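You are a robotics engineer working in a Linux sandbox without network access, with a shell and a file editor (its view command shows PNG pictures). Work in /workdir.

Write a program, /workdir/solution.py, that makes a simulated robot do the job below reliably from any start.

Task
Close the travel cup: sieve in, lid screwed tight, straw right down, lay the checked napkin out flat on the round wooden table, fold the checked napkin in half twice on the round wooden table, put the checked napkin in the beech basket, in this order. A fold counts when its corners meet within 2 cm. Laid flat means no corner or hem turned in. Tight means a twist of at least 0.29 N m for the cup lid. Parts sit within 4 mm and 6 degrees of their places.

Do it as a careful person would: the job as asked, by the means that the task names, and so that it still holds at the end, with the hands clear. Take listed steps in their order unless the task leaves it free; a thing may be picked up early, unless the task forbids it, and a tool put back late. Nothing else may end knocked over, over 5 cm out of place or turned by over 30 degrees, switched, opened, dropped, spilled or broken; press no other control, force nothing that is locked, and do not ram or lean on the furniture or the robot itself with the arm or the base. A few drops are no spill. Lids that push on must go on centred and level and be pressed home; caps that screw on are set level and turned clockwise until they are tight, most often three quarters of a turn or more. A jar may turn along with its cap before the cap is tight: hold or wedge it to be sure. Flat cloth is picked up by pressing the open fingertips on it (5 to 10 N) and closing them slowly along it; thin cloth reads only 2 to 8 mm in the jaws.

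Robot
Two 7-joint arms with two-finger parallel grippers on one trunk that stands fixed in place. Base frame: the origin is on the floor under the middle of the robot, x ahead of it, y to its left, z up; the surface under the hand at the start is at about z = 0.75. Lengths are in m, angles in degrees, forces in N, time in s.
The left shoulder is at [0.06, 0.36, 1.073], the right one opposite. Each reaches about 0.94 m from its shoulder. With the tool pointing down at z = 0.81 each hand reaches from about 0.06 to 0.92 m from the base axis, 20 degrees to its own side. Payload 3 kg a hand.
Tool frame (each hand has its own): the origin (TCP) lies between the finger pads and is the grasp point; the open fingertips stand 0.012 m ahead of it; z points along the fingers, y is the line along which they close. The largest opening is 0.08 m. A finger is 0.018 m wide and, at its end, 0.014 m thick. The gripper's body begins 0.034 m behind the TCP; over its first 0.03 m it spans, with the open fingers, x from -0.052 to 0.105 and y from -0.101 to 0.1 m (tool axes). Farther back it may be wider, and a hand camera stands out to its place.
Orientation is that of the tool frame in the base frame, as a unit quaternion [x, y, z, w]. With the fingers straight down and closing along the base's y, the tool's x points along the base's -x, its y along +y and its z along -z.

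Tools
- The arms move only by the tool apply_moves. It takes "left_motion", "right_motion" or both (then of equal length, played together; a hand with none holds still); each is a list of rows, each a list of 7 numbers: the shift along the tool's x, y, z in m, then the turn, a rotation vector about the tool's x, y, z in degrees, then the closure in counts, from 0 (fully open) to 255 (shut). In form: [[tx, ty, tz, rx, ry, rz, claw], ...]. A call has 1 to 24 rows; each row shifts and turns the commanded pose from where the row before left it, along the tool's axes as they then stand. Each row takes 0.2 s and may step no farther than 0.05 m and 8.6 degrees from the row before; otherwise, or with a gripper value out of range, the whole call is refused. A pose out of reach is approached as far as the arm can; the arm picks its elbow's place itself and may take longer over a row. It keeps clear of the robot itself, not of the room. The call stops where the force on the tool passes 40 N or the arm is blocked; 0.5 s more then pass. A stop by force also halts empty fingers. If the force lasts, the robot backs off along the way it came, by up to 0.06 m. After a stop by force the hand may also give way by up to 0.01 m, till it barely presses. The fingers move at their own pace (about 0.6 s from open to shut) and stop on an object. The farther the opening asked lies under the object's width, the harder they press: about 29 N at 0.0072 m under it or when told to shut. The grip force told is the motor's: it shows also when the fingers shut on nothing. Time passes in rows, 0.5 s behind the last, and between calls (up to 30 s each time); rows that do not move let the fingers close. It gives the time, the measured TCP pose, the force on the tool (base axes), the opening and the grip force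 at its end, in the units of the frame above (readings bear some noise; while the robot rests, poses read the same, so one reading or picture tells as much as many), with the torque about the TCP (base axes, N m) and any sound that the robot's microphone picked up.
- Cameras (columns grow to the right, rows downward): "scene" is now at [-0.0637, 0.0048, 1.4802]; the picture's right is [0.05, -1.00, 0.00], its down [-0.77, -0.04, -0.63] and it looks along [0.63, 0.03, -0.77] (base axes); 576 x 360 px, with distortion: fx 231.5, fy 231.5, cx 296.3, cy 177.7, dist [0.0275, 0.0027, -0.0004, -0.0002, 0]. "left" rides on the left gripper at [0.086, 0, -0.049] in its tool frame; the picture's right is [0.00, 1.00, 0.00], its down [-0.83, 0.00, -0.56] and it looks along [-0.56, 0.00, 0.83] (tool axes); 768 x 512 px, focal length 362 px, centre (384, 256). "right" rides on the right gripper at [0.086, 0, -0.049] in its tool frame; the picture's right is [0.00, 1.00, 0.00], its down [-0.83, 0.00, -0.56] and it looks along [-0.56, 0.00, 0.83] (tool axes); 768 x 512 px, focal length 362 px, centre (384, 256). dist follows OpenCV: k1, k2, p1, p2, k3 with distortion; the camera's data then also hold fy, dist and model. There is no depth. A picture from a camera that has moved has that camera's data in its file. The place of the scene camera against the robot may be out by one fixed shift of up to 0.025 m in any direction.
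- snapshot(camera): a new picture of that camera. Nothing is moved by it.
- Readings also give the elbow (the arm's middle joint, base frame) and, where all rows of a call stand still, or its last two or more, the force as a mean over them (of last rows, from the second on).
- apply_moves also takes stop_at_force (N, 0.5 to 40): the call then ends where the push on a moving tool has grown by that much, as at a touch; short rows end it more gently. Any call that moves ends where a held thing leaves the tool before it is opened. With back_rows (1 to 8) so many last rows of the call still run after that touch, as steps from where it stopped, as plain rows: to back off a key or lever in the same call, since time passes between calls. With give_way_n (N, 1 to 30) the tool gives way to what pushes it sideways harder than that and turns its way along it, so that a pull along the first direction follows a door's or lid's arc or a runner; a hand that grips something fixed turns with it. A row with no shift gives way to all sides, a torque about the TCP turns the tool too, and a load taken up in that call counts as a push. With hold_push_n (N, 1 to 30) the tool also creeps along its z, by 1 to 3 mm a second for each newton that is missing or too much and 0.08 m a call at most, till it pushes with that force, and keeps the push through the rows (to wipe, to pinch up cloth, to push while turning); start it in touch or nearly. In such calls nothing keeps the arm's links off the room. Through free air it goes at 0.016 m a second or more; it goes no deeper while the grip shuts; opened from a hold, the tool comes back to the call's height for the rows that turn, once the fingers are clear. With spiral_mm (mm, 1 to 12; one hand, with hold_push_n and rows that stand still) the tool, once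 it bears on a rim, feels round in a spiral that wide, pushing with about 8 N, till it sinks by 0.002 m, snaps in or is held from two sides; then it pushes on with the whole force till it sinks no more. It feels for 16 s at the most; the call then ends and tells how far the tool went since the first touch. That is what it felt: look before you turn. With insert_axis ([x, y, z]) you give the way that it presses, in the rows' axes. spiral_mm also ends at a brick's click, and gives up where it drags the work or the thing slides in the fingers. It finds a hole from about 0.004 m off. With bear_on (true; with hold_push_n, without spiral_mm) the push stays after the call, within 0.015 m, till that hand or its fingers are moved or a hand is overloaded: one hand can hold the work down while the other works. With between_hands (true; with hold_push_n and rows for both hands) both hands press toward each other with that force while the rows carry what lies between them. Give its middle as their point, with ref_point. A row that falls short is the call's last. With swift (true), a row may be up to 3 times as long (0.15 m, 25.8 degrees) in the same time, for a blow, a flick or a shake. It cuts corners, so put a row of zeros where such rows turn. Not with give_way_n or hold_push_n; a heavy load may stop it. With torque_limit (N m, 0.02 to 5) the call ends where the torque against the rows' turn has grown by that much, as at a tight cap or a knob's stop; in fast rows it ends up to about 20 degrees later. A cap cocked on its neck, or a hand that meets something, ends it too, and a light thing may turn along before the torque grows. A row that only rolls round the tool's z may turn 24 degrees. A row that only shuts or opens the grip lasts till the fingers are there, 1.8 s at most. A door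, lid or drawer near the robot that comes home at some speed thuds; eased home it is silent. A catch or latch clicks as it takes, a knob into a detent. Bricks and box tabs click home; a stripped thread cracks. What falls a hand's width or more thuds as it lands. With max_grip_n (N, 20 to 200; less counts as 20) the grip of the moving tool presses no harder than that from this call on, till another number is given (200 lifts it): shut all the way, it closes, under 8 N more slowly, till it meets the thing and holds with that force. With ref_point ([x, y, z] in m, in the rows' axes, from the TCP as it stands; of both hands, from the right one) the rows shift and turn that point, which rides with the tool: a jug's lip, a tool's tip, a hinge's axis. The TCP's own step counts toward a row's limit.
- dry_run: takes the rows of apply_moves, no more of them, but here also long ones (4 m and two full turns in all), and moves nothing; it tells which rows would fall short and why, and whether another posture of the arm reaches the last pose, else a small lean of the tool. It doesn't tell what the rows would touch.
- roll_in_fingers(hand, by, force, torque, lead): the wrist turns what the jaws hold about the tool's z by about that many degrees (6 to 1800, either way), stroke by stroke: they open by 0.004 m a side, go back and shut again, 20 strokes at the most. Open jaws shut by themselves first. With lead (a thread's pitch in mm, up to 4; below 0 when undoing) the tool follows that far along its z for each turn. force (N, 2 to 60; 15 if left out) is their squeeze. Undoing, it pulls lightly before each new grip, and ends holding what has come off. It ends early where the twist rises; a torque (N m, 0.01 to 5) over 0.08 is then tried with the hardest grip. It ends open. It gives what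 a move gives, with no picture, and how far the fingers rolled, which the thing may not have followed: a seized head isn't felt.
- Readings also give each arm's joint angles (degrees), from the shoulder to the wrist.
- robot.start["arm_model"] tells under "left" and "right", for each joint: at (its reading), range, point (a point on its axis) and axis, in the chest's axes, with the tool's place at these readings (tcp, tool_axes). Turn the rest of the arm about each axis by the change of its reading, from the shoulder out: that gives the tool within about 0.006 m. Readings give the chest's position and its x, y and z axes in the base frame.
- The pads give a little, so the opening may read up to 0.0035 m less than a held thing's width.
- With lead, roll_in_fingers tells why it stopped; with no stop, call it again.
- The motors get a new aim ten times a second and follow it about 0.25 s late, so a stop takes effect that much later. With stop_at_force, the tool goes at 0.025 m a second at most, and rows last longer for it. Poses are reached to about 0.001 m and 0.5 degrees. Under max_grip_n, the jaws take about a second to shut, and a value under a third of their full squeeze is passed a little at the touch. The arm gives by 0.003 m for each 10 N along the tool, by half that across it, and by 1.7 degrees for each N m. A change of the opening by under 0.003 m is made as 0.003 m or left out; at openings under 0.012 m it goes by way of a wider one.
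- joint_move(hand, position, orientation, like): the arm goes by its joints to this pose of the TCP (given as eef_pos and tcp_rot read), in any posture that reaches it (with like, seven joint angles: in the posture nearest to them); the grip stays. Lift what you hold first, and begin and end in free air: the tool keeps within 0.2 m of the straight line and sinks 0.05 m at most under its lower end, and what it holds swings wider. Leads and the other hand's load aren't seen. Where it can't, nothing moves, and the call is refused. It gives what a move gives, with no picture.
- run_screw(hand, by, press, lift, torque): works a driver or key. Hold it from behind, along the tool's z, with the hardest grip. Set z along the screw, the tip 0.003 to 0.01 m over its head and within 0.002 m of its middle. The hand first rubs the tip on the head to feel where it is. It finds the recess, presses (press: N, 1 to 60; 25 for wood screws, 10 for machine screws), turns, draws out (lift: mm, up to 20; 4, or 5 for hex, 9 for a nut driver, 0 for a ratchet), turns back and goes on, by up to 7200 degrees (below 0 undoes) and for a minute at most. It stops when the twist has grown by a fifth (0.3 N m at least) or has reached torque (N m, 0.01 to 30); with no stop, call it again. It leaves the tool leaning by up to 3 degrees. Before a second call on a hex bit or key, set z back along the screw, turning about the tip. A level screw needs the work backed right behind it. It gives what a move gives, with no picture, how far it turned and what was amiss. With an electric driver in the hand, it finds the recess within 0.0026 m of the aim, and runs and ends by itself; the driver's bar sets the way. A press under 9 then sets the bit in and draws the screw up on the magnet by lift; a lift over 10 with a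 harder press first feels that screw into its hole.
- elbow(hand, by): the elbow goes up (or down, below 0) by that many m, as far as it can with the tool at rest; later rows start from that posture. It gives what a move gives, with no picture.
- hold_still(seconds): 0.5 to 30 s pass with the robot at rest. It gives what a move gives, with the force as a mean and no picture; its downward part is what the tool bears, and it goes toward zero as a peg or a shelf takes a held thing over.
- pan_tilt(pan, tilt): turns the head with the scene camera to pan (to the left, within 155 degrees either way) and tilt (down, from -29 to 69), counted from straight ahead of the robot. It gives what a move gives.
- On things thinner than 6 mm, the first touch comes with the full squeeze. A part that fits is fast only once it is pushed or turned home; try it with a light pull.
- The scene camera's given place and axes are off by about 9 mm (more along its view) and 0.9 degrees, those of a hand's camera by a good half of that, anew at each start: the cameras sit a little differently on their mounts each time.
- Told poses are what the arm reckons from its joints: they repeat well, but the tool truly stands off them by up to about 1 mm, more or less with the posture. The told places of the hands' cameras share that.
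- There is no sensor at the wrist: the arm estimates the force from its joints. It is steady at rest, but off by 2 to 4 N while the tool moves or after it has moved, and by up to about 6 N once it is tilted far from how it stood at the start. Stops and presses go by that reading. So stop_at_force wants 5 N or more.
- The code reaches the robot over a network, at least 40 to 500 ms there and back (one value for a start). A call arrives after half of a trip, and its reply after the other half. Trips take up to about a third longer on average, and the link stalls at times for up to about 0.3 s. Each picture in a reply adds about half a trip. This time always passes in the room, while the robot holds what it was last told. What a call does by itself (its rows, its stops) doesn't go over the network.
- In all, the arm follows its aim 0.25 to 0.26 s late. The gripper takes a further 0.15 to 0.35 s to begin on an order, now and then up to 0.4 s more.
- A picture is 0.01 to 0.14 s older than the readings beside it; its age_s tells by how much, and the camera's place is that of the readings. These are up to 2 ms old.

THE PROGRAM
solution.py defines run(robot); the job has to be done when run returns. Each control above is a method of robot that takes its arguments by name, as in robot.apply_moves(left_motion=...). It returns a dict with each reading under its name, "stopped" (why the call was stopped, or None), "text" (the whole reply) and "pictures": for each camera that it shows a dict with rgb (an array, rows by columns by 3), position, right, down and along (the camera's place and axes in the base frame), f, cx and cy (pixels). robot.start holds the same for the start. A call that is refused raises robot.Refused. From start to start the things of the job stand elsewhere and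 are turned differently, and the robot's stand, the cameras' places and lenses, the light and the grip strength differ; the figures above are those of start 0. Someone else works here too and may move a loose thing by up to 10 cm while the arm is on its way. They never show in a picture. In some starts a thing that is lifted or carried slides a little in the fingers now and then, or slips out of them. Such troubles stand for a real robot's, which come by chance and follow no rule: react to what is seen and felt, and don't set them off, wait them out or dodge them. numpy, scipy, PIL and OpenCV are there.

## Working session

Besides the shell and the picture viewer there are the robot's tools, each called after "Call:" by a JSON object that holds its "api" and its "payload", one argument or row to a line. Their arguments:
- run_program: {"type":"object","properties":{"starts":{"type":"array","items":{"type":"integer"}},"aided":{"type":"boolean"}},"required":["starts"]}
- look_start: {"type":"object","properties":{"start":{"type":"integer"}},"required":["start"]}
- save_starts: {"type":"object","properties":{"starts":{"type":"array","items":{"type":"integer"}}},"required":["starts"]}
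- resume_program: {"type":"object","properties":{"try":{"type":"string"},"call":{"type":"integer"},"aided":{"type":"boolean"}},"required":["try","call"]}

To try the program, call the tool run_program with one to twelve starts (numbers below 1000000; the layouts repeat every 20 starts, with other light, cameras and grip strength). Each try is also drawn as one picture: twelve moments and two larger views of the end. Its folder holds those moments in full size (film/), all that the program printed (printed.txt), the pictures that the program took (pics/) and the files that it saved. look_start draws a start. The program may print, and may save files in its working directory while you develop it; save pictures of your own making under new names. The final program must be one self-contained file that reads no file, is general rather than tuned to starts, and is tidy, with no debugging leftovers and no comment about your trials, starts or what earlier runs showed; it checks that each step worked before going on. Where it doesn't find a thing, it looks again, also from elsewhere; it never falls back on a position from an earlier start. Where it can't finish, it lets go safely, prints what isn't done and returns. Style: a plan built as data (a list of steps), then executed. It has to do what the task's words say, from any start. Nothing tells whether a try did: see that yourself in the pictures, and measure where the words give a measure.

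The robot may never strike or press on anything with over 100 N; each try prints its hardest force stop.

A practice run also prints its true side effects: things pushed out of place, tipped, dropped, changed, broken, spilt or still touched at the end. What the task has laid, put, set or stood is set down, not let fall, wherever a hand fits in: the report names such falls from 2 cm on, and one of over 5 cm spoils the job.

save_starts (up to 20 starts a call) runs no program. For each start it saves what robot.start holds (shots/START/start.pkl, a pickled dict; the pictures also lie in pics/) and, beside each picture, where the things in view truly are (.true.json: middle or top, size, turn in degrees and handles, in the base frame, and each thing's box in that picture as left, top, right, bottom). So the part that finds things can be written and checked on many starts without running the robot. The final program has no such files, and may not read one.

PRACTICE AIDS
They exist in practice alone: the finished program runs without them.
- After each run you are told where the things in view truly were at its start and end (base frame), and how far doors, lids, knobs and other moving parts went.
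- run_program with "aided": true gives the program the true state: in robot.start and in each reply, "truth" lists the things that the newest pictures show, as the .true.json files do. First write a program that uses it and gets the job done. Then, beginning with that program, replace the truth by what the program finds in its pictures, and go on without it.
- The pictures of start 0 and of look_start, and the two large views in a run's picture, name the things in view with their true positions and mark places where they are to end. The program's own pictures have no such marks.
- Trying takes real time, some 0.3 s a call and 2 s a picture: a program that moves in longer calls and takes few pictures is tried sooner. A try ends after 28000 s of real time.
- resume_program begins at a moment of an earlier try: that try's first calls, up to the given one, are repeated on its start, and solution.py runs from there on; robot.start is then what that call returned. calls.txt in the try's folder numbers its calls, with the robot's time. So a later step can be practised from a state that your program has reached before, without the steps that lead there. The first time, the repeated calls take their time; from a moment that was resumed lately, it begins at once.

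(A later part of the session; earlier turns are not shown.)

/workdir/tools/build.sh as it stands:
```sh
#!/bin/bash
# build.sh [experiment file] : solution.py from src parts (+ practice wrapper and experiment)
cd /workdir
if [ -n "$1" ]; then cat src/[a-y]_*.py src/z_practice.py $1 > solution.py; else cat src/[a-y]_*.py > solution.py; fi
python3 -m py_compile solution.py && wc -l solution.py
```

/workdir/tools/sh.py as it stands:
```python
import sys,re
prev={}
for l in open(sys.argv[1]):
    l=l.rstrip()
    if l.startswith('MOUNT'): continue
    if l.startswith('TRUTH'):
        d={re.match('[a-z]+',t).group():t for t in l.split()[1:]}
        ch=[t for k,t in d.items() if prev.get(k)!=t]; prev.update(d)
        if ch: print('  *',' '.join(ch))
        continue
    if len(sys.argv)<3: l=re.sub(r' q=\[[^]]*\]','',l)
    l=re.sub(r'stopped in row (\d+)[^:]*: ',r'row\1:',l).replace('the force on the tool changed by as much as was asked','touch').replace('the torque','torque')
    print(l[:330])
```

```bash
cd /workdir && cat tools/smoke.py && cat tools/dev.py && cat tmp/e9.py
```

```text
"""smoke test: kinematic fake robot with a flat rendered table; napkin state from the calling step"""
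import sys,os,pickle,json,traceback,time; sys.path.insert(0,'/workdir/tools')
import numpy as np,cv2
from fake import Fake; from vis import load; from snaps import snaps
from scipy.spatial.transform import Rotation as Rot
os.makedirs('/workdir/tmp/dry',exist_ok=True); os.chdir('/workdir/tmp/dry'); os.system('rm -f log.txt snaps.jsonl')
G={}; exec(compile(open('/workdir/solution.py').read(),'solution.py','exec'),G)
k=int(sys.argv[1]); O=np.r_[G['SHIFT'][k],0]; S=snaps(f'/workdir/runs/021_start{k}')
mount=pickle.load(open('/workdir/tmp/cal021b.pkl','rb'))
real=lambda cam,tag:[load(s['file']) for s in S if s['cam']==cam and s['tag']==tag]
class F(Fake):
    near={}; rect=None; draped=1e9
    def __init__(s,k):
        super().__init__(k); s.q={'right':real('right','cal')+real('right','draped')+[real('right','')[0]]*2+real('right','')[1:],'left':real('left','cal')*2}; s.worst=1
    def apply_moves(s,**kw):
        for h in('left','right'):
            if h+'_motion' in kw:
                p=np.array(s.st[h+'_eef_pos']); R=Rot.from_quat(s.st[h+'_tcp_rot'])
                for r in kw[h+'_motion']:
                    p=p+R.apply(r[:3]); R=R*Rot.from_rotvec(r[3:6],degrees=True); f=R.as_matrix()[:,2]; w=p-0.207*f-G['SHOULDER'][h]
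                    sp=min(0.719-np.hypot(w@f,np.linalg.norm(np.cross(w,f))-0.088),np.hypot(w@f,np.linalg.norm(np.cross(w,f))-0.088)-0.21)
                    if sp<0.0: print('\nREACH',h,round(sp,3),np.round(p-O,3),[x.name for x in traceback.extract_stack()[-8:-1]]); break
                    sc=G.get('SC')
                    if sc and 'block' in sc.poses and (step:=[x.name for x in traceback.extract_stack()]) :
                        q=((sc.obstacles()-p)@R.as_matrix())[:,None]; B=G['hand_boxes'](0.08*(1-r[6]/255)); c=np.linalg.norm(np.maximum(np.maximum(B[:,0::2]-q,q-B[:,1::2]),0),axis=2).min()
                        key=h[0]+':'+'<'.join(x for x in step[::-1] if x not in('apply_moves','call','feel','move','go','each','practise','run','<module>','sl','dr'))
                        if c<min(0.014,s.near.get(key,(1,))[0]): s.near[key]=(round(float(c),4),G['mm'](p-O))
        return super().apply_moves(**kw)
    def snapshot(s,camera):
        names=[f.name for f in traceback.extract_stack()]; fr={f.f_code.co_name:f for f,_ in traceback.walk_stack(None)}
        if camera=='scene': return dict(pictures={camera:load(f'/workdir/shots/{k}/pics/000_scene.png')})
        if 'survey' in names: return dict(pictures={camera:s.q[camera].pop(0)})
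        if 'flatten' in names and s.st['time']<s.draped: return dict(pictures={camera:real('right','')[0 if 'look' in names else -1]})
        n=fr.get('look',fr.get('fold_twice',fr.get('stow',fr.get('is_stowed',fr.get('pat'))))).f_locals; n=n.get('self') or n['n']
        if 'flatten' in names: s.rect=(n.lane(-0.02),.33,.33,0)
        if 'is_flat' in names: s.rect=(n.lane(0),.33,.33,0)
        if 'fold_once' in names: s.rect=(n.lane(-fr['fold_once'].f_locals['back']),.33,.33,0)
        if 'is_folded_once' in names: s.rect=(n.lane(-0.095),.168,.33,0)
        if 'fold_twice' in names and 'look' in names: s.rect=(s.slid,.33,.168,n.fold_azimuth)
        if 'fold_twice' in names and 'look' not in names: s.rect=(s.slid+(0.0825-fr['fold_twice'].f_locals['drag'])*G['unit'](n.fold_azimuth),.165,.165,n.fold_azimuth)
        p=np.array(s.st[camera+'_eef_pos']); R=Rot.from_quat(s.st[camera+'_tcp_rot']).as_matrix()
        c=dict(position=p+R@[0.086,0,-0.049],right=R[:,1],down=R@[-0.827,0,-0.5622],along=R@[-0.5622,0,0.827],f=362.5,cx=384.,cy=256.,rgb=np.zeros((512,768,3)))
        v=G['View'](c,n.scene.mounts[camera]); px=np.stack(np.meshgrid(np.arange(768.),np.arange(512.)),-1); im=np.zeros((512,768,3),np.uint8)+np.uint8([180,115,85])
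        P=v.points(px,.751)-s.rect[0]; a=P@G['unit'](s.rect[3])+s.rect[1]/2; b=P@G['unit'](s.rect[3]+90)+s.rect[2]/2; m=(a>0)&(a<s.rect[1])&(b>0)&(b<s.rect[2])
        im[m]=(215,220,205); im[m&(a%.033<.0225)&(b%.033<.0225)]=(85,160,100)
        P=np.abs(v.points(px,.788)-O-(.651,-.656,0)); im[(P[...,0]<.116)&(P[...,1]<.116)]=(230,190,120); c['rgb']=im
        return dict(pictures={camera:c})
f=F(k); slide=G['NapkinWork'].slide
def sl(self,*a): slide(self,*a); f.slid=G['at'](self.arms.place('right'),.751)
G['NapkinWork'].slide=sl; drape=G['NapkinWork'].drape
def dr(self): drape(self); f.draped=0
G['NapkinWork'].drape=dr
bodies=G['Arms'].bodies; view=G['Scene'].view
def vw(self,hand):
    v=view(self,hand); G['SC']=self
    if 'block' in self.poses:
        for n,z in(('sieve',.889),('lid',.893),('straw',.948)): self.poses[n][:3]=G['at'](self.place('cup'),z)
    if np.linalg.norm(v.position-self.arms.place(hand)-self.arms.axes(hand)@[0.086,0,-0.049])>0.018: v.fingers=[]
    return v
G['Scene'].view=vw
t=time.time(); G['run'](f); print('\nrobot time',round(f.st['time']),'cpu',round(time.time()-t))
for k_,v_ in f.near.items(): print('NEAR',k_,v_)
import sys,glob,json,pickle,time; sys.path.insert(0,'/workdir/tools')
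import cv2,numpy as np
from vis import load; from snaps import snaps,thing; from montage import montage
for _f in sorted(glob.glob('/workdir/src/[a-y]_*.py')): exec(compile(open(_f).read(),_f,'exec'))
np.set_printoptions(precision=4,suppress=True,linewidth=170)
SHIFT={**dict.fromkeys((0,2,3,6,8,14,16),(0,0)),1:(.05,.1),7:(.05,.1),4:(0,.05),11:(0,.05),5:(.05,-.05),**dict.fromkeys((9,12,13,17,18,19),(.05,.05)),10:(-.1,.1),15:(.1,0)}
def org(k): return np.r_[SHIFT[k%20],0.]
K21=(0,1,2,3,4,5,6,8,9,10,14,15)
def mm(v,n=1): return str(np.round(np.array(v,float)*1000,n).tolist() if n else np.round(np.array(v,float)*1000).astype(int).tolist()).replace(' ','')
def draw(view,shape,pose,im=None,col=(0,0,255)):
    if im is None: im=view.rgb[:,:,::-1].astype(np.uint8).copy()
    b,_=hull(shape.points,view.pixels(placed(shape.points,pose)),120)
    for p in view.pixels(placed(b,pose)):
        if view.shows(p): im[int(round(p[1])),int(round(p[0]))]=col
    return im
def run(robot):
    b=Bot(robot); H='right'; t0=time.time()
    O=np.array(truth(robot.start,'round wooden table')['top'])-[0.833,-0.381,0.75]
    def at(*p): return O+np.array(p)
    say=lambda *a: builtins.print(*a,end='; ')
    go=lambda *w,**k: b.go(H,*w,**k)
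    W={}; tilt={}
    def note(r):
        for x in r['truth']:
            k=x['name'].split()[-1]
            if k in('cup','sieve','lid','straw','tray'): W[k]=np.array(x['centre']); tilt[k]=x['tilt']
        log('TRUTH',' '.join(f"{x['name'].split()[-1]}{np.round((x['centre']-O)*1000).astype(int).tolist()}t{x.get('tilt')}y{x.get('yaw'):.0f}".replace(', ',',') for x in r['truth'] if x['name'].split()[-1] in W))
    def see(c='right'):
        r=robot.snapshot(camera=c); note(r); p=r['pictures'][c]; R=b.rot(H)
        if c==H: log('MOUNT',R.T@(np.array(p['position'])-b.pos(H)),R.T@p['along'],b.last[H+'_eef_pos'],b.last[H+'_tcp_rot'])
    note(robot.start)
    SIZE={'cup':(0.027,0.06),'sieve':(0.027,0.02),'lid':(0.031,0.02),'straw':(0.004,0.095)}
    def others(k): return np.vstack([post(W[j],r,W[j][2]-h,W[j][2]+h) for j,(r,h) in SIZE.items() if j!=k]+([post(block,0.02,0.75,0.794)] if k!='straw' else []))
    block=W['straw'].copy()
    def pick(k,dz,w,held,grip,top,like):
        for n in range(4):
            if tilt[k]>10: say(k,'lies',tilt[k],W[k]-O); see('scene'); raise StopIteration
            P=W[k].copy(); c,az,lean=best_grasp(H,P+dz*Z,w,others(k),0.045 if k=='straw' else 0.15,like); log('GRASP',k,c,az,lean)
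            safe=max(0.95,P[2]+SIZE[k][1]+0.022)
            go(dict(z=max(b.aim[H][2],0.97)) if b.aim[H][2]<0.965 else {},dict(p=P[:2],z=safe,az=az,lean=lean,w=w)); see()
            def moved():
                d=np.linalg.norm((W[k]-P)[:2])
                if d>0.003: say(k,'moved',np.round((W[k]-P)*1000),'at z',b.pos(H)[2])
                return d>0.003
            if moved(): continue
            if k!='straw':
                stop=go(dict(z=P[2]+SIZE[k][1]+0.025)); see()
                if moved() or stop: continue
            stop=go(dict(z=P[2]+dz),stop_at_force=7); see()
            if moved() or stop: say(stop); continue
            go(dict(w=0),max_grip_n=grip)
            if abs(b.width(H)-held)>0.003: say(k,'width',b.width(H)); go(dict(w=w)); go(dict(z=0.97)); see(); continue
            stop=go(dict(d=0.045*Z),step=0.015) or (go(dict(z=top)) if k!='straw' else go(dict(p=0.7*P[:2]+0.3*W['cup'][:2],z=1.02),dict(p=0.5*P[:2]+0.5*W['cup'][:2],z=top)))
            if not stop: see(); stop=go(dict(p=W['cup'][:2],az=like if k=='lid' else az,lean=np.linalg.norm(lean)*np.sign(lean@u(az)[:2])*u(like if k=='lid' else az)))
            if not stop and b.width(H)>0.002: return
            say(k,'lost at',b.pos(H)-O); go(dict(w=0.08)); go(look(at(0.64,-0.1,0.8),0.29,200,(0,0),15)); see(); see('scene'); say('now',W[k]-O,tilt[k])
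        raise StopIteration
    def over(k,z):
        see(); off=W[k]-b.pos(H); say(k,'off',np.round(off*1000),tilt[k]); go(dict(p=(W['cup']-off)[:2],z=z)); see()
        if np.linalg.norm((W[k]-W['cup'])[:2])>0.0025: say('again',np.round((W[k]-W['cup'])*1000)); go(dict(d=(W['cup']-W[k])*[1,1,0]))
    try:
        b.go('left',dict(p=at(0.45,0.2,1.05)))
        for tgt,dist,az,t in(((0.62,-0.1,0.8),0.29,115,0),((0.62,-0.24,0.8),0.29,115,0),((0.6,-0.3,0.78),0.25,200,-20),((0.62,-0.14,0.8),0.29,200,-20),((0.55,-0.2,0.8),0.33,200,10),((0.62,-0.1,0.8),0.29,290,0),((0.56,-0.26,0.78),0.29,300,0),((0.62,-0.16,0.8),0.3,350,-10)):
            go(look(at(*tgt),dist,az,t*u(az)[:2],15)); see()
        pick('sieve',0.0205,0.07,0.0453,20,0.94,320); over('sieve',0.925)
        go(dict(z=0.87),step=0.01,stop_at_force=7); say('z',b.pos(H)[2])
        go(dict(w=0.07)); go(dict(z=0.97)); see()
        pick('lid',0.005,0.08,0.0603,200,0.95,350); over('lid',0.925)
        go(dict(z=0.87),step=0.01,stop_at_force=7); say('z',b.pos(H)[2]); go(dict(w=0.08)); see()
        C=W['cup']*[1,1,0]+0.818*Z; az=-10
        b.go('left',dict(p=at(0.47,0.12,1.0),az=60,lean=85*u(60)),dict(p=C-0.12*u(az)+[0,0.05,0.08],az=az,lean=90*u(az)),dict(p=C-0.07*u(az))); see('left')
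        stop=b.go('left',dict(p=C),stop_at_force=7); see('left'); see('scene')
        if stop or np.linalg.norm(b.pos('left')-C)>0.004: say('left short',b.pos('left')-C,stop); raise StopIteration
        b.go('left',dict(w=0),max_grip_n=200); see(); say('hold',b.width('left'),b.last['left_grasp_force'])
        z=b.pos(H)[2]
        for k in range(9):
            go(dict(p=W['lid'][:2],z=z,az=380,lean=(0,0)),turn=15); go(dict(w=0))
            done=go(dict(turn=-60,d=-0.0007*Z),turn=3,torque_limit=0.45); z=b.pos(H)[2]; b.show('left'); see()
            if done:
                say('stroke',k,b.last[H+'_ft_torque'][2],done[:90])
                for lim in (0.15,0.15):
                    go(dict(turn=-8),turn=1,torque_limit=lim); b.show('left'); see()
            go(dict(w=0.08))
            if done: break
        go(dict(z=1.0)); b.go('left',dict(w=0.08)); b.go('left',dict(p=C-0.08*u(az)),dict(p=C-0.13*u(az)+0.07*Z)); see()
        pick('straw',0.076,0.04,0.0074,20,1.10,200); over('straw',1.09); see('left')
        go(dict(z=0.92),step=0.01,stop_at_force=8); say('z',b.pos(H)[2])
        go(dict(w=0.05)); go(dict(d=0.07*Z)); see()
    except StopIteration: say('gave up')
```

```bash
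cd /workdir && tools/build.sh tmp/x32.py && for k in 0 10 5; do echo "== $k"; (time python3 tools/smoke.py $k) 2>&1 | cut -c1-220 | head -60; done
```

```text
1238 solution.py
== 0
0; 
REACH right -0.002 [ 0.354 -0.367  0.84 ] ['look', 'view_from', 'travel', 'go', 'move', 'feel', 'call']

robot time 275 cpu 19
NEAR r:land<take_up<scoop<take_corner<flatten (0.0118, '[468,-504,766]')
NEAR r:take_up<scoop<take_corner<flatten (0.0114, '[476,-496,766]')
NEAR l:travel<land<take_up<fold_once (0.0134, '[488,-212,835]')
NEAR l:land<take_up<fold_once (0.0134, '[488,-212,767]')
NEAR r:land<take_up<fold_once (0.0076, '[488,-522,777]')
NEAR l:take_up<fold_once (0.0134, '[488,-212,782]')
NEAR r:take_up<fold_once (0.013, '[488,-522,767]')
NEAR l:carry<fold_once (0.0099, '[518,-213,856]')
NEAR r:stow (0.0, '[725,-730,785]')
NEAR r:pat (0.0116, '[703,-708,776]')

real	0m19.306s
user	0m21.043s
sys	0m0.403s
== 10
10; 
REACH right -0.004 [ 0.386 -0.519  0.785] ['flatten', 'dr', 'drape', 'each', 'move', 'feel', 'call']

REACH right -0.02 [ 0.381 -0.519  0.835] ['flatten', 'dr', 'drape', 'lift_off', 'move', 'feel', 'call']

REACH right -0.003 [ 0.361 -0.554  0.95 ] ['look', 'view_from', 'travel', 'go', 'move', 'feel', 'call']

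REACH right -0.008 [ 0.43  -0.366  0.823] ['fold_once', 'sl', 'slide', 'go', 'move', 'feel', 'call']

REACH right -0.011 [ 0.43  -0.366  0.84 ] ['look', 'view_from', 'travel', 'go', 'move', 'feel', 'call']

REACH right -0.007 [ 0.409 -0.521  0.772] ['run', 'practise', 'fold_once', 'each', 'move', 'feel', 'call']

REACH right -0.033 [ 0.399 -0.521  0.825] ['run', 'practise', 'fold_once', 'lift_off', 'move', 'feel', 'call']

REACH right -0.027 [ 0.379 -0.556  0.94 ] ['look', 'view_from', 'travel', 'go', 'move', 'feel', 'call']

REACH right -0.001 [ 0.453 -0.394  0.84 ] ['take_up', 'land', 'travel', 'go', 'move', 'feel', 'call']

robot time 273 cpu 19
NEAR r:land<take_up<scoop<take_corner<flatten (0.0115, '[477,-507,766]')
NEAR r:take_up<scoop<take_corner<flatten (0.0114, '[479,-505,766]')
NEAR l:travel<land<take_up<fold_once (0.0131, '[488,-211,835]')
NEAR l:land<take_up<fold_once (0.0131, '[488,-211,767]')
NEAR r:land<take_up<fold_once (0.0067, '[488,-521,767]')
NEAR l:take_up<fold_once (0.0131, '[488,-211,782]')
NEAR r:take_up<fold_once (0.013, '[488,-521,767]')
NEAR l:carry<fold_once (0.0, '[599,-212,910]')
NEAR l:fold_once (0.008, '[599,-212,922]')
NEAR r:carry<fold_once (0.011, '[432,-521,772]')
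NEAR r:fold_once (0.011, '[428,-521,772]')
NEAR l:fold_twice (0.0, '[574,-255,828]')
NEAR l:lay_flap<fold_twice (0.0, '[653,-255,788]')
NEAR r:stow (0.0, '[725,-730,785]')
NEAR r:pat (0.0116, '[703,-708,776]')

real	0m19.796s
user	0m21.502s
sys	0m0.497s
== 5
5; 
REACH right -0.001 [ 0.709 -0.714  0.785] ['run', 'practise', 'stow', 'go', 'move', 'feel', 'call']

REACH right -0.019 [ 0.725 -0.73   0.85 ] ['is_stowed', 'view_from', 'travel', 'go', 'move', 'feel', 'call']

robot time 278 cpu 19
NEAR r:take_up<scoop<take_corner<flatten (0.0126, '[468,-485,766]')
NEAR r:land<take_up<fold_once (0.0094, '[487,-520,777]')
NEAR r:take_up<fold_once (0.013, '[487,-520,767]')
NEAR l:carry<fold_once (0.0099, '[506,-213,846]')
NEAR l:lay_flap<fold_twice (0.005, '[512,-213,777]')
NEAR r:pat (0.0116, '[703,-708,776]')

real	0m19.619s
user	0m21.550s
sys	0m0.296s
```

```bash
cd /workdir && ls runs | tr '\n' ' ' | cut -c1-2500; echo; ls runs/009_start0 runs/009_start0/pics 2>/dev/null | tr '\n' ' '; echo; grep -n "def best_grasp" -A22 tools/base1.py; cat tools/snaps.py tools/montage.py tools/last.sh
```

```text
002_start0 003_start0 004_start0 004_start2 004_start3 005_start0 005_start11 005_start14 005_start16 005_start2 005_start3 005_start4 005_start6 005_start8 005_start9 006_start0 006_start11 006_start12 006_start13 006_start14 006_start16 006_start2 006_start3 006_start4 006_start6 006_start8 006_start9 007_start0 007_start2 007_start3 007_start6 008_start0 008_start2 008_start3 008_start6 009_start0 009_start1 009_start15 009_start2 010_start0 010_start1 010_start14 010_start15 010_start2 010_start3 010_start4 010_start5 010_start6 010_start8 011_start4 012_start0 012_start1 012_start10 012_start14 012_start15 012_start2 012_start3 012_start4 012_start5 012_start6 012_start8 012_start9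 013_start0 013_start1 013_start10 013_start14 013_start15 013_start2 013_start3 013_start4 013_start5 013_start6 013_start8 013_start9 014_start0 014_start1 014_start10 014_start14 014_start15 014_start2 014_start3 014_start4 014_start5 014_start6 014_start8 014_start9 015_start15 016_start15 017_start15 018_start15 019_start0 019_start1 019_start10 019_start14 019_start15 019_start2 019_start3 019_start4 019_start5 019_start6 019_start8 019_start9 020_start0 020_start1 020_start10 020_start14 020_start15 020_start2 020_start3 020_start4 020_start5 020_start6 020_start8 020_start9 021_start0 021_start1 021_start10 021_start14 021_start15 021_start2 021_start3 021_start4 021_start5 021_start6 021_start8 021_start9 022_start9 023_start9 024_start9 025_start9 026_start9 027_start9 028_start9 029_start9 030_start9 031_start9 

runs/009_start0: calls.txt film film.png log.txt pics printed.txt solution.py  runs/009_start0/pics: 000_left.json 000_left.png 000_right.json 000_right.png 000_scene.json 000_scene.png 003_right.json 003_right.png 005_right.json 005_right.png 008_right.json 008_right.png 010_right.json 010_right.png 013_right.json 013_right.png 015_right.json 015_right.png 017_right.json 017_right.png 020_right.json 020_right.png 022_right.json 022_right.png 024_right.json 024_right.png 027_right.json 027_right.png 031_right.json 031_right.png 034_right.json 034_right.png 036_right.json 036_right.png 041_right.json 041_right.png 043_right.json 043_right.png 045_right.json 045_right.png 048_right.json 048_right.png 052_right.json 052_right.png 055_right.json 055_right.png 057_right.json 057_right.png 060_right.json 060_right.png 066_left.json 066_left.png 068_left.json 068_left.png 069_scene.json 069_scene.png 071_right.json 071_right.png 076_right.json 076_right.png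 082_right.json 082_right.png 088_right.json 088_right.png 094_right.json 094_right.png 100_right.json 100_right.png 102_right.json 102_right.png 104_right.json 104_right.png 110_right.json 110_right.png 112_right.json 112_right.png 115_right.json 115_right.png 119_right.json 119_right.png 121_right.json 121_right.png 124_right.json 124_right.png 125_left.json 125_left.png 130_right.json 130_right.png 
93:def best_grasp(h,p,w,points,rise,like=240):
94-    best=None
95-    for tilt in (0,4,-4,8,-8,12,-12,18,-18,25,-25):
96-        for az in np.arange(MID[h]-135,MID[h]+136,5):
97-            lean=tilt*u(az)[:2]; R=frame(az,lean)
98-            if min(spare_reach(h,p+d*Z,R) for d in (0,rise))<0.004: continue
99-            c=min(clearance(points,p+d*Z,R,w) for d in np.arange(0,0.2,0.02))
100-            score=min(c,0.014)-0.0008*abs(tilt)-1e-5*abs(az-like)
101-            if best is None or score>best[0]: best=score,c,az,lean
102-        if best and best[1]>0.006 and tilt<=0: break
103-    return best[1:]
104-def look(target,dist,az,lean=(0,0),row=0):
105-    """tool place whose camera has target at dist, row degrees above the middle of its picture"""
106-    R=frame(az,lean); a=np.radians(34.2-row)
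107-    return dict(p=np.array(target)-R@(np.array([0.086,0,-0.049])+dist*np.array([-np.sin(a),0,np.cos(a)])),az=az,lean=lean)
108-def truth(r,name):
109-    for x in r.get('truth',[]):
110-        if x['name']==name: return x
111-IDS={0.5548: 0, 0.4359: 1, 0.5278: 2, 0.5493: 3, 0.6294: 4, 0.6533: 5, 0.5137: 6, 0.5022: 7, 0.591: 8, 0.509: 9, 0.5123: 10, 0.4705: 11, 0.6115: 12, 0.5555: 13, 0.5399: 14, 0.5135: 15, 0.5473: 16, 0.5563: 17, 0.5921: 18, 0.606: 19}
import json,glob,sys,numpy as np
sys.path.insert(0,'/workdir/tools'); from vis import load
def snaps(d):
    files={c:[f for f in sorted(glob.glob(f'{d}/pics/*_{c}.png'))[1:]] for c in('left','right','scene')}; out=[]
    for l in open(d+'/snaps.jsonl'):
        s=json.loads(l); fs=files[s['cam']]
        while fs:
            f=fs.pop(0)
            if np.abs(np.array(json.load(open(f[:-3]+'json'))['position'])-s['pos']).max()<2e-4: s['file']=f; out.append(s); break
    return out
def thing(s,name): return next((x for x in s['truth'] if x['name']==name),None)
if __name__=='__main__':
    run,starts,tags=sys.argv[1],sys.argv[2].split(','),sys.argv[3].split(',')
    for k in starts:
        S=snaps(f'/workdir/runs/{run}_start{k}')
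        for t in tags:
            t,_,c=t.partition(':'); m=[s['file'] for s in S if s['tag']==t and (not c or s['cam'][0]==c[0])]
            if m: print(m[-1] if len(c)<2 else m[int(c[1:])])
import sys,cv2,numpy as np
def montage(files,out,cols,scale=1.0,labels=None):
    ims=[]
    for i,f in enumerate(files):
        im=cv2.imread(f) if isinstance(f,str) else f.copy()
        if scale!=1: im=cv2.resize(im,None,fx=scale,fy=scale,interpolation=cv2.INTER_AREA if scale<1 else cv2.INTER_CUBIC)
        lab=labels[i] if labels else (f[-28:] if isinstance(f,str) else str(i))
        cv2.putText(im,lab,(4,14),0,0.45,(0,0,0),3);cv2.putText(im,lab,(4,14),0,0.45,(0,255,255),1)
        ims.append(im)
    h=max(i.shape[0] for i in ims);w=max(i.shape[1] for i in ims)
    rows=(len(ims)+cols-1)//cols
    M=np.zeros((rows*h,cols*w,3),np.uint8)
    for k,im in enumerate(ims):
        M[k//cols*h:k//cols*h+im.shape[0],k%cols*w:k%cols*w+im.shape[1]]=im
    cv2.imwrite(out,M)
if __name__=='__main__':
    montage(sys.argv[4:],sys.argv[1],int(sys.argv[2]),float(sys.argv[3]))
#!/bin/bash
# last.sh RUNDIR N cols scale : montage of the last N pictures
python3 tools/montage.py tmp/m.png ${3:-3} ${4:-0.6} $(ls runs/$1/pics/*.png | tail -n $2)
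```

```bash
cd /workdir && cat tmp/e23.py; d=$(ls -d runs/009_* | head -1); python3 tools/sh.py $d/log.txt 2>/dev/null | cut -c1-200 | tail -90
```

```text
def both(b,c,z,ph,g,hinge=0,side=6,**kw):
    n=u(ph+90); return {h:dict(p=xy(c+SG[h]*g*n,z),az=ph+90*SG[h],lean=(hinge*u(ph)-SG[h]*side*n)[:2],**kw) for h in LR}
def play(b,ways,**kw):
    st=b.move({h:[w[h] for w in ways] for h in LR},**kw)
    if st or 'out of reach' in b.last['text']: say('BAD',(st or [l for l in b.last['text'].split('\n') if 'out of reach' in l][0])[:150])
def over2(b,d0,near,P,drag,flap=0.047,H=0.07,hinge0=-8,spread2=True):
    c0,ph,g=b.held(); g-=0.0005; n0=u(heading(d0)+90); side=(c0-near)@n0; c0=c0-drag*d0
    play(b,[both(b,c0+0.7*drag*d0,0.778,ph,g,0,5),both(b,c0,0.778,ph,g,hinge0)],step=0.015)
    T=b.nap('left','dragged'); far=(T[1]+T[2])/2; goal=far-flap*d0+side*n0; d=d0; say('far',err(T,((2,1),)),mm([(goal-c0)@d,(goal-c0)@n0])); ph2=2*heading(d0)-ph; ph2=heading(d0)-(ph-heading(d0))*0
    play(b,[both(b,c0+0.01*d,0.785,ph,g,hinge0),both(b,c0+H*d,0.775+H,ph,g),both(b,goal-H*d,0.770+H,ph2,g),both(b,goal-0.001*d,0.771,ph2,g,4,3),both(b,goal,0.769,ph2,g,4,3,n=2)],step=0.015); ph=ph2
    b.move({h:[dict(n=4)] for h in LR},hold_push_n=6); T=b.nap('left','pinned'); b.nap('right','pinned'); say('bottom',mm((T[1]+T[2])/2-far))
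    play(b,[{h:dict(w=0.08,d=0.039*d,n=8) for h in LR},{h:dict(n=2) for h in LR}],hold_push_n=6); b.nap('left','open'); b.nap('right','open')
    back=goal-0.026*d
    play(b,[both(b,goal+0.037*d,0.775,ph,g,4,3,n=2),both(b,goal+0.03*d,0.825,ph,g,4,3),both(b,back,0.825,ph,g,10,3,w=0.004),both(b,back,0.769,ph,g,10,3,n=4)],step=0.015)
    b.move({h:[dict(n=4)] for h in LR},hold_push_n=6); b.nap('left','pin2'); b.nap('right','pin2')
    play(b,[{h:dict(w=0.08,d=0.038*d+0.001*Z,lean=(4*d-SG[h]*3*u(ph+90))[:2],n=10) for h in LR},{h:dict(n=2) for h in LR}],hold_push_n=6); b.nap('left','spread'); b.nap('right','spread')
    b.move({h:[dict(d=0.04*Z,n=3)] for h in LR}); b.clear()
    T=b.nap('right','fold2'); say('FOLD2',spread(T),mm([[(p-far)@d,(p-far)@n0] for p in T]),b.x['top_z']); return T,d
def transfer2(b,T,d,w=0.05,e=-0.004,zr=0.785):
    at=b.at; O=b.O; K=at(0.651,-0.656,0); th=heading(d)
    c=T.mean(0)-0.08*d-0.08*u(th+90); b.slide('right',c,at(0.52,-0.38,0)-c,180+th,0.08,-th,F=9)
    T=b.again(tag='packet'); d=u(-135); n=u(-45); rel=lambda T,d: mm([[(p-T.mean(0))@d,(p-T.mean(0))@u(heading(d)+90)] for p in T]); say('SLID',spread(T),rel(T,d))
    tip=T.mean(0)+min((T-T.mean(0))@d)*d
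    b.go('left',look(at(0.56,-0.45,0.85),0.48,115,35*u(-65)[:2],8))
    b.go('right',dict(p=xy(tip,0.90),az=315,lean=(0,0)))
    ok=b.scoop('right',tip,d,315,w,e,12,0.768); say('four',b.width('right'),b.last['right_grasp_force'])
    if not ok: return
    hang=0.233-w-e; top=0.767+hang; far=0.125; near=-0.116+w+e-0.015
    b.go('right',dict(p=xy(b.pos('right')+0.5*hang*d,top+0.05)),dict(n=3),step=0.02); T=b.nap('left','carry'); say('hang',spread(T))
    def R(t,z): return reaching('right',xy(K+t*d,z),315)
    b.go('right',R(far,top+0.055),dict(n=4),R(far,top),R(near+0.025,0.805),R(near,zr),step=0.015,turn=5); b.nap('right','down')
    b.go('right',dict(w=0.08,d=-0.035*d,n=6),dict(n=2),dict(z=0.85))
    T=b.again(look(at(0.65,-0.656,0.75),0.28,180,24*u(180)[:2],8),'basket'); say('BASKET',spread(T),rel(T,d),mm(T.mean(0)-O),b.x['top_z'])
GRASP sieve 0.017591886201913896 320.0 [ 0. -0.]
t=20.6 r [0.7075,-0.1426,0.9504] az=320 e=[-0.5,0.4,0.4][-0.1,0.0,0.0] F=[-2.0,0.1,0.8] T=0.14 w=0.0718 g=0.2
t=22.1 r [0.7078,-0.1427,0.8187] az=320 e=[-0.2,0.3,0.7][0.1,0.0,0.0] F=[-0.3,-1.5,-0.2] T=0.05 w=0.0718 g=0.0
t=23.8 r [0.707,-0.1429,0.7942] az=320 e=[-1.0,0.1,0.7][0.1,0.0,0.0] F=[0.1,-0.1,0.9] T=0.15 w=0.0718 g=0.1
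t=26.1 r [0.7079,-0.1428,0.7942] az=320 e=[-0.1,0.2,0.7][0.1,0.0,0.0] F=[-1.0,-0.1,0.4] T=0.11 w=0.0446 g=17.4
t=27.3 r [0.7074,-0.143,0.8391] az=320 e=[-0.6,0.0,0.6][0.1,-0.1,0.0] F=[-1.8,-0.4,-0.7] T=-0.1 w=0.0446 g=17.2
t=28.4 r [0.7073,-0.1434,0.9406] az=320 e=[-0.7,-0.4,0.6][0.1,-0.1,0.0] F=[0.7,-0.7,-0.2] T=0.04 w=0.0446 g=17.6
  * sieve[708,-143,920]t0y-90
t=29.8 r [0.6108,-0.1412,0.9403] az=320 e=[-0.2,-0.2,0.3][0.1,-0.1,0.0] F=[-2.3,0.5,1.1] T=-0.03 w=0.0444 g=16.2
  * sieve[611,-141,920]t0y-87
t=30.8 r [0.6103,-0.1412,0.9253] az=320 e=[-0.5,0.0,0.3][0.1,-0.0,-0.1] F=[-1.3,-2.2,1.0] T=0.06 w=0.0444 g=16.1
  * sieve[611,-141,905]t0y-87
t=33.2 r [0.6108,-0.141,0.8901] az=320 e=[0.0,0.2,20.1][0.1,0.0,0.0] F=[-0.3,-0.8,0.1] T=0.11 w=0.0444 g=16.2 row5:touch
t=34.7 r [0.6108,-0.141,0.8901] az=320 e=[0.0,0.2,0.0][0.1,0.0,-0.0] F=[-0.5,-0.9,0.0] T=0.11 w=0.0704 g=0.0
t=35.6 r [0.6104,-0.1411,0.9705] az=320 e=[-0.4,0.1,0.5][0.1,0.0,-0.0] F=[0.0,-0.5,-0.7] T=0.02 w=0.0704 g=0.1
  * sieve[611,-141,869]t0y-87
GRASP lid 0.009056057220021466 310.0 [ 0. -0.]
t=37.2 r [0.6103,-0.0535,0.9494] az=310 e=[-0.7,0.5,-0.6][-0.2,0.0,-0.3] F=[-1.0,-0.8,0.7] T=0.09 w=0.08 g=0.1
t=38.6 r [0.6106,-0.0536,0.8201] az=310 e=[-0.4,0.4,1.1][-0.1,0.2,-0.2] F=[-1.1,-0.1,1.5] T=0.0 w=0.08 g=0.0
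t=40.8 r [0.6102,-0.0539,0.7789] az=310 e=[-0.8,0.1,-0.1][-0.1,0.2,-0.2] F=[-1.1,0.6,0.6] T=0.04 w=0.08 g=0.0
t=42.6 r [0.6101,-0.0539,0.7788] az=310 e=[-0.9,0.1,-0.2][-0.1,0.1,-0.0] F=[-1.2,0.5,0.6] T=0.05 w=0.0603 g=28.5
t=43.7 r [0.6107,-0.0537,0.8236] az=310 e=[-0.3,0.3,-0.4][-0.1,-0.0,-0.1] F=[-1.4,-0.2,-0.3] T=-0.08 w=0.0598 g=28.0
t=45.1 r [0.6107,-0.0538,0.9494] az=310 e=[-0.3,0.2,-0.6][-0.1,0.0,-0.3] F=[-0.8,-0.7,0.4] T=-0.1 w=0.0598 g=27.4
  * lid[611,-54,941]t0y-95
t=46.8 r [0.6107,-0.1411,0.9503] az=350 e=[-0.3,-0.1,0.3][-0.4,-0.2,-0.1] F=[-0.3,0.2,-0.7] T=-0.01 w=0.0598 g=27.8
  * lid[612,-141,942]t0y-55
t=47.6 r [0.6091,-0.1408,0.9253] az=350 e=[-0.6,0.3,0.3][0.1,-0.1,0.0] F=[-0.1,-0.5,0.0] T=0.02 w=0.0598 g=27.8
  * lid[610,-141,917]t0y-54
t=49.9 r [0.6092,-0.1404,0.8939] az=350 e=[-0.5,0.7,23.9][0.1,-0.2,0.0] F=[0.6,-1.1,2.2] T=0.18 w=0.0598 g=28.4 row5:touch
t=50.9 r [0.6092,-0.1404,0.8939] az=350 e=[-0.5,0.7,0.0][0.1,-0.2,0.0] F=[0.8,-1.1,2.0] T=0.19 w=0.0798 g=0.0
  * cup[609,-140,814]t0y-90 sieve[609,-140,869]t0y-87 lid[609,-140,886]t0y-54
t=63.0 l [0.5408,-0.1269,0.8173] az=-10 e=[0.7,0.9,-0.7][0.3,0.2,0.6] F=[0.5,-0.4,-2.5] T=0.06 w=0.08 g=0.1
t=66.5 l [0.6096,-0.1387,0.8181] az=-10 e=[0.6,1.3,0.1][0.1,0.1,0.4] F=[-0.1,-0.5,-1.9] T=0.03 w=0.08 g=0.1
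t=68.3 l [0.6096,-0.1389,0.8185] az=-10 e=[0.6,1.1,0.5][0.1,0.1,0.4] F=[0.0,-0.8,-1.7] T=0.05 w=0.052 g=28.5
  * cup[610,-139,814]t0y-90 lid[610,-139,886]t0y-54
t=69.3 r [0.6093,-0.139,0.894] az=380 e=[-0.7,0.0,0.2][0.3,0.0,-0.1] F=[-0.4,-0.9,-1.5] T=-0.05 w=0.0798 g=0.1
t=71.0 r [0.6096,-0.1391,0.894] az=380 e=[-0.4,-0.1,0.2][0.1,0.0,0.0] F=[-0.9,-0.3,0.2] T=-0.02 w=0.06 g=29.1
t=75.5 r [0.6095,-0.139,0.8935] az=320 e=[-0.5,0.0,0.4][0.1,0.0,-0.3] F=[0.3,-4.2,-0.1] T=0.09 w=0.06 g=29.3
t=75.5 l [0.6094,-0.1389,0.8186] az=-10  F=[0.7,2.4,-1.4] T=-0.08 w=0.052 g=28.8
  * lid[610,-139,885]t0y-114
t=76.8 r [0.6094,-0.1388,0.8935] az=320 e=[-0.6,0.2,0.4][0.2,-0.1,0.1] F=[-1.7,-0.7,0.4] T=-0.03 w=0.08 g=0.1
t=78.1 r [0.6093,-0.1385,0.8939] az=380 e=[-0.7,0.5,0.4][0.3,0.2,-0.1] F=[-0.7,-1.5,-2.2] T=0.01 w=0.08 g=0.0
t=79.8 r [0.6103,-0.139,0.894] az=380 e=[0.3,0.0,0.5][0.0,0.0,-0.2] F=[-0.2,-3.4,0.3] T=0.04 w=0.0598 g=29.1
t=84.3 r [0.6098,-0.1395,0.8935] az=320 e=[-0.2,-0.5,0.7][0.0,0.4,-0.4] F=[0.0,-2.9,0.3] T=-0.05 w=0.0598 g=29.0
t=84.3 l [0.6094,-0.1391,0.8187] az=-10  F=[0.1,1.7,0.0] T=0.06 w=0.052 g=28.9
  * cup[609,-140,814]t0y-90 lid[609,-139,885]t0y-174
t=85.6 r [0.6098,-0.1385,0.8941] az=320 e=[-0.2,0.5,1.3][0.0,-0.0,-0.1] F=[0.1,-1.4,0.3] T=0.03 w=0.0798 g=0.1
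t=87.1 r [0.6085,-0.1381,0.8946] az=380 e=[-0.5,0.9,1.1][0.1,0.0,-0.2] F=[-0.1,-0.5,-0.8] T=0.03 w=0.0798 g=0.1
t=88.7 r [0.609,-0.139,0.8947] az=380 e=[0.0,0.0,1.2][0.0,0.0,-0.2] F=[-0.3,-0.7,-0.2] T=0.03 w=0.0603 g=29.1
t=94.5 r [0.609,-0.1385,0.8943] az=320 e=[0.0,0.5,1.5][0.1,0.1,-0.1] F=[-0.2,-0.4,0.5] T=0.01 w=0.0603 g=28.5
t=94.5 l [0.6099,-0.1389,0.8187] az=-10  F=[0.7,-2.5,-0.5] T=0.07 w=0.052 g=28.3
  * cup[610,-139,814]t0y-90 lid[610,-139,884]t0y126
t=96.4 r [0.6089,-0.1386,0.8947] az=320 e=[-0.1,0.4,1.9][0.1,0.1,-0.1] F=[-0.3,-0.6,-1.7] T=0.07 w=0.08 g=0.1
t=97.8 r [0.6099,-0.1389,0.8942] az=380 e=[-0.1,0.1,-0.1][0.2,0.2,-0.2] F=[-1.0,1.8,0.5] T=-0.01 w=0.08 g=0.0
t=99.5 r [0.61,-0.1393,0.8942] az=380 e=[0.0,-0.3,-0.1][0.1,0.1,-0.1] F=[-0.6,-0.3,0.4] T=-0.09 w=0.06 g=29.1
t=106.0 r [0.6102,-0.1397,0.8944] az=320 e=[0.2,-0.7,0.8][0.1,0.0,-0.3] F=[-0.4,-1.3,0.5] T=-0.02 w=0.06 g=29.3
t=106.0 l [0.6099,-0.1391,0.819] az=-10  F=[-0.7,-0.4,1.3] T=0.0 w=0.052 g=28.9
  * cup[610,-140,815]t0y-90 lid[610,-139,884]t0y66
t=108.0 r [0.6101,-0.1398,0.8943] az=320 e=[0.1,-0.8,0.7][0.1,0.0,-0.3] F=[-0.5,-1.1,0.2] T=0.01 w=0.08 g=0.1
t=109.3 r [0.6097,-0.1391,0.895] az=381 e=[-0.3,-0.1,0.6][0.5,-0.2,-0.2] F=[-0.6,-1.0,0.2] T=-0.03 w=0.08 g=0.0
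t=111.2 r [0.6098,-0.1395,0.8951] az=380 e=[-0.2,-0.5,0.7][0.1,-0.2,-0.2] F=[-0.9,-0.5,0.5] T=-0.03 w=0.0598 g=29.1
t=114.5 r [0.6097,-0.1394,0.8949] az=361 e=[-0.3,-0.4,1.2][41.5,-0.2,-0.1] F=[-0.9,-0.3,-0.6] T=-0.1 w=0.0598 g=28.9 row7:torque grew by the amount asked
t=114.5 l [0.6098,-0.1388,0.8183] az=-10  F=[0.1,-1.2,-1.7] T=0.18 w=0.052 g=28.6 row7:torque grew by the amount asked
  * cup[610,-139,814]t0y-90 lid[610,-139,883]t0y47
t=115.7 r [0.6096,-0.1395,0.8949] az=361 e=[-0.1,-0.1,0.0][7.4,-0.0,0.0] F=[0.3,-0.8,0.4] T=0.02 w=0.0598 g=29.1 row3:torque grew by the amount asked
t=115.7 l [0.6097,-0.1389,0.8184] az=-11  F=[0.8,0.0,-2.7] T=0.05 w=0.052 g=28.2 row3:torque grew by the amount asked
  * cup[610,-139,814]t0y-91
t=116.9 r [0.6097,-0.1396,0.8949] az=360 e=[0.1,-0.1,0.0][7.4,-0.0,0.0] F=[0.1,-1.7,-0.1] T=-0.02 w=0.0598 g=29.0 row3:torque grew by the amount asked
t=116.9 l [0.6096,-0.1391,0.8184] az=-11  F=[0.3,-0.4,-2.5] T=0.0 w=0.052 g=29.2 row3:torque grew by the amount asked
  * cup[610,-140,814]t0y-91 lid[610,-139,883]t0y46
t=118.1 r [0.6097,-0.1395,0.8949] az=360 e=[0.0,0.1,0.0][0.0,0.0,0.0] F=[0.0,-1.5,-0.1] T=0.01 w=0.0798 g=0.1
t=119.3 r [0.6099,-0.1398,0.9995] az=360 e=[0.2,-0.2,-0.5][0.0,0.0,0.0] F=[-0.2,-0.5,-0.4] T=0.02 w=0.0798 g=0.0
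t=120.4 l [0.6095,-0.1391,0.8184] az=-11 e=[0.5,0.9,0.4][-1.2,-0.3,-1.7] F=[-0.2,-0.5,-2.3] T=-0.02 w=0.08 g=0.0
t=123.0 l [0.4816,-0.1168,0.8887] az=-11 e=[0.6,0.6,0.7][0.0,0.0,0.0] F=[1.1,-0.4,-2.8] T=-0.12 w=0.08 g=0.1
  * sieve[609,-140,869]t0y-88 lid[610,-140,883]t0y46
GRASP straw 0.05606207063836401 200.0 [-0. -0.]
t=128.3 r [0.7108,-0.0555,0.9655] az=200 e=[-0.2,0.5,-0.5][-0.2,-0.2,-0.0] F=[-0.1,-0.8,-0.8] T=0.06 w=0.0398 g=0.0
t=130.6 r [0.7113,-0.0557,0.9247] az=200 e=[0.3,0.3,-0.3][0.0,-0.1,-0.0] F=[-0.2,-1.4,0.6] T=0.16 w=0.0398 g=0.1
t=132.8 r [0.7113,-0.0557,0.9249] az=200 e=[0.3,0.3,-0.1][0.0,-0.1,-0.0] F=[-0.3,-1.4,0.8] T=0.16 w=0.0074 g=23.4
t=134.0 r [0.7105,-0.0558,0.9699] az=200 e=[-0.5,0.2,-0.1][-0.1,-0.1,-0.0] F=[0.2,-0.2,-1.7] T=-0.07 w=0.0074 g=23.6
t=135.6 r [0.6605,-0.0982,1.1] az=200 e=[0.0,-0.2,0.0][-0.1,-0.1,-0.0] F=[0.6,1.1,0.3] T=-0.06 w=0.0074 g=23.3
  * straw[660,-98,1024]t0y-90
t=136.7 r [0.6093,-0.1407,1.1001] az=200 e=[-0.7,-0.7,0.1][-0.1,0.0,0.0] F=[0.1,-0.4,0.0] T=-0.11 w=0.0074 g=22.9
  * straw[609,-141,1024]t0y-90
t=137.6 r [0.6102,-0.1392,1.0904] az=200 e=[-0.1,0.5,0.4][0.0,-0.1,-0.0] F=[-0.6,-0.1,0.5] T=0.13 w=0.0074 g=23.6
  * straw[610,-139,1014]t0y-90
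t=145.2 r [0.6109,-0.1394,0.929] az=200 e=[0.6,0.3,9.0][0.0,-0.2,-0.0] F=[-0.4,0.5,0.4] T=0.08 w=0.0074 g=22.8 row17:touch
t=146.9 r [0.6108,-0.1395,0.9289] az=200 e=[0.5,0.2,-0.1][0.0,-0.2,-0.0] F=[-0.4,0.5,-0.5] T=0.08 w=0.0501 g=0.1
t=147.8 r [0.6108,-0.1395,0.9991] az=200 e=[0.5,0.2,0.1][0.0,-0.1,-0.0] F=[-1.1,-1.2,-0.2] T=-0.03 w=0.0501 g=0.0
  * straw[609,-140,853]t0y-90
```

```bash
cd /workdir && p=runs/009_start0/pics; python3 tools/montage.py tmp/m.png 4 0.55 $p/{022,024,027,031,034,036,041,043,045,048,052,055,057,060}_right.png $p/066_left.png $p/068_left.png $p/{071,110,112,115,119,124}_right.png $p/125_left.png $p/130_right.png; cat runs/009_start0/printed.txt | cut -c1-1500; grep -n "#\|row" runs/009_start0/calls.txt | sed -n 1,3p; sed -n 97,101p runs/009_start0/calls.txt | cut -c1-300
```

```text
sieve off [  0.   0. -20.] 0; z 0.8901; lid off [ 1.  0. -8.] 0; z 0.8939; hold 0.052 28.5; stroke 4 -0.1 stopped in row 7 (right hand): the torque grew by the amount asked; the commanded pose is ; straw off [ -0.  -0. -76.] 0; z 0.929; 
97 130.6 s apply_moves
98 130.6 s snapshot
99 132.8 s apply_moves
100 134.0 s apply_moves
101 135.6 s apply_moves
```

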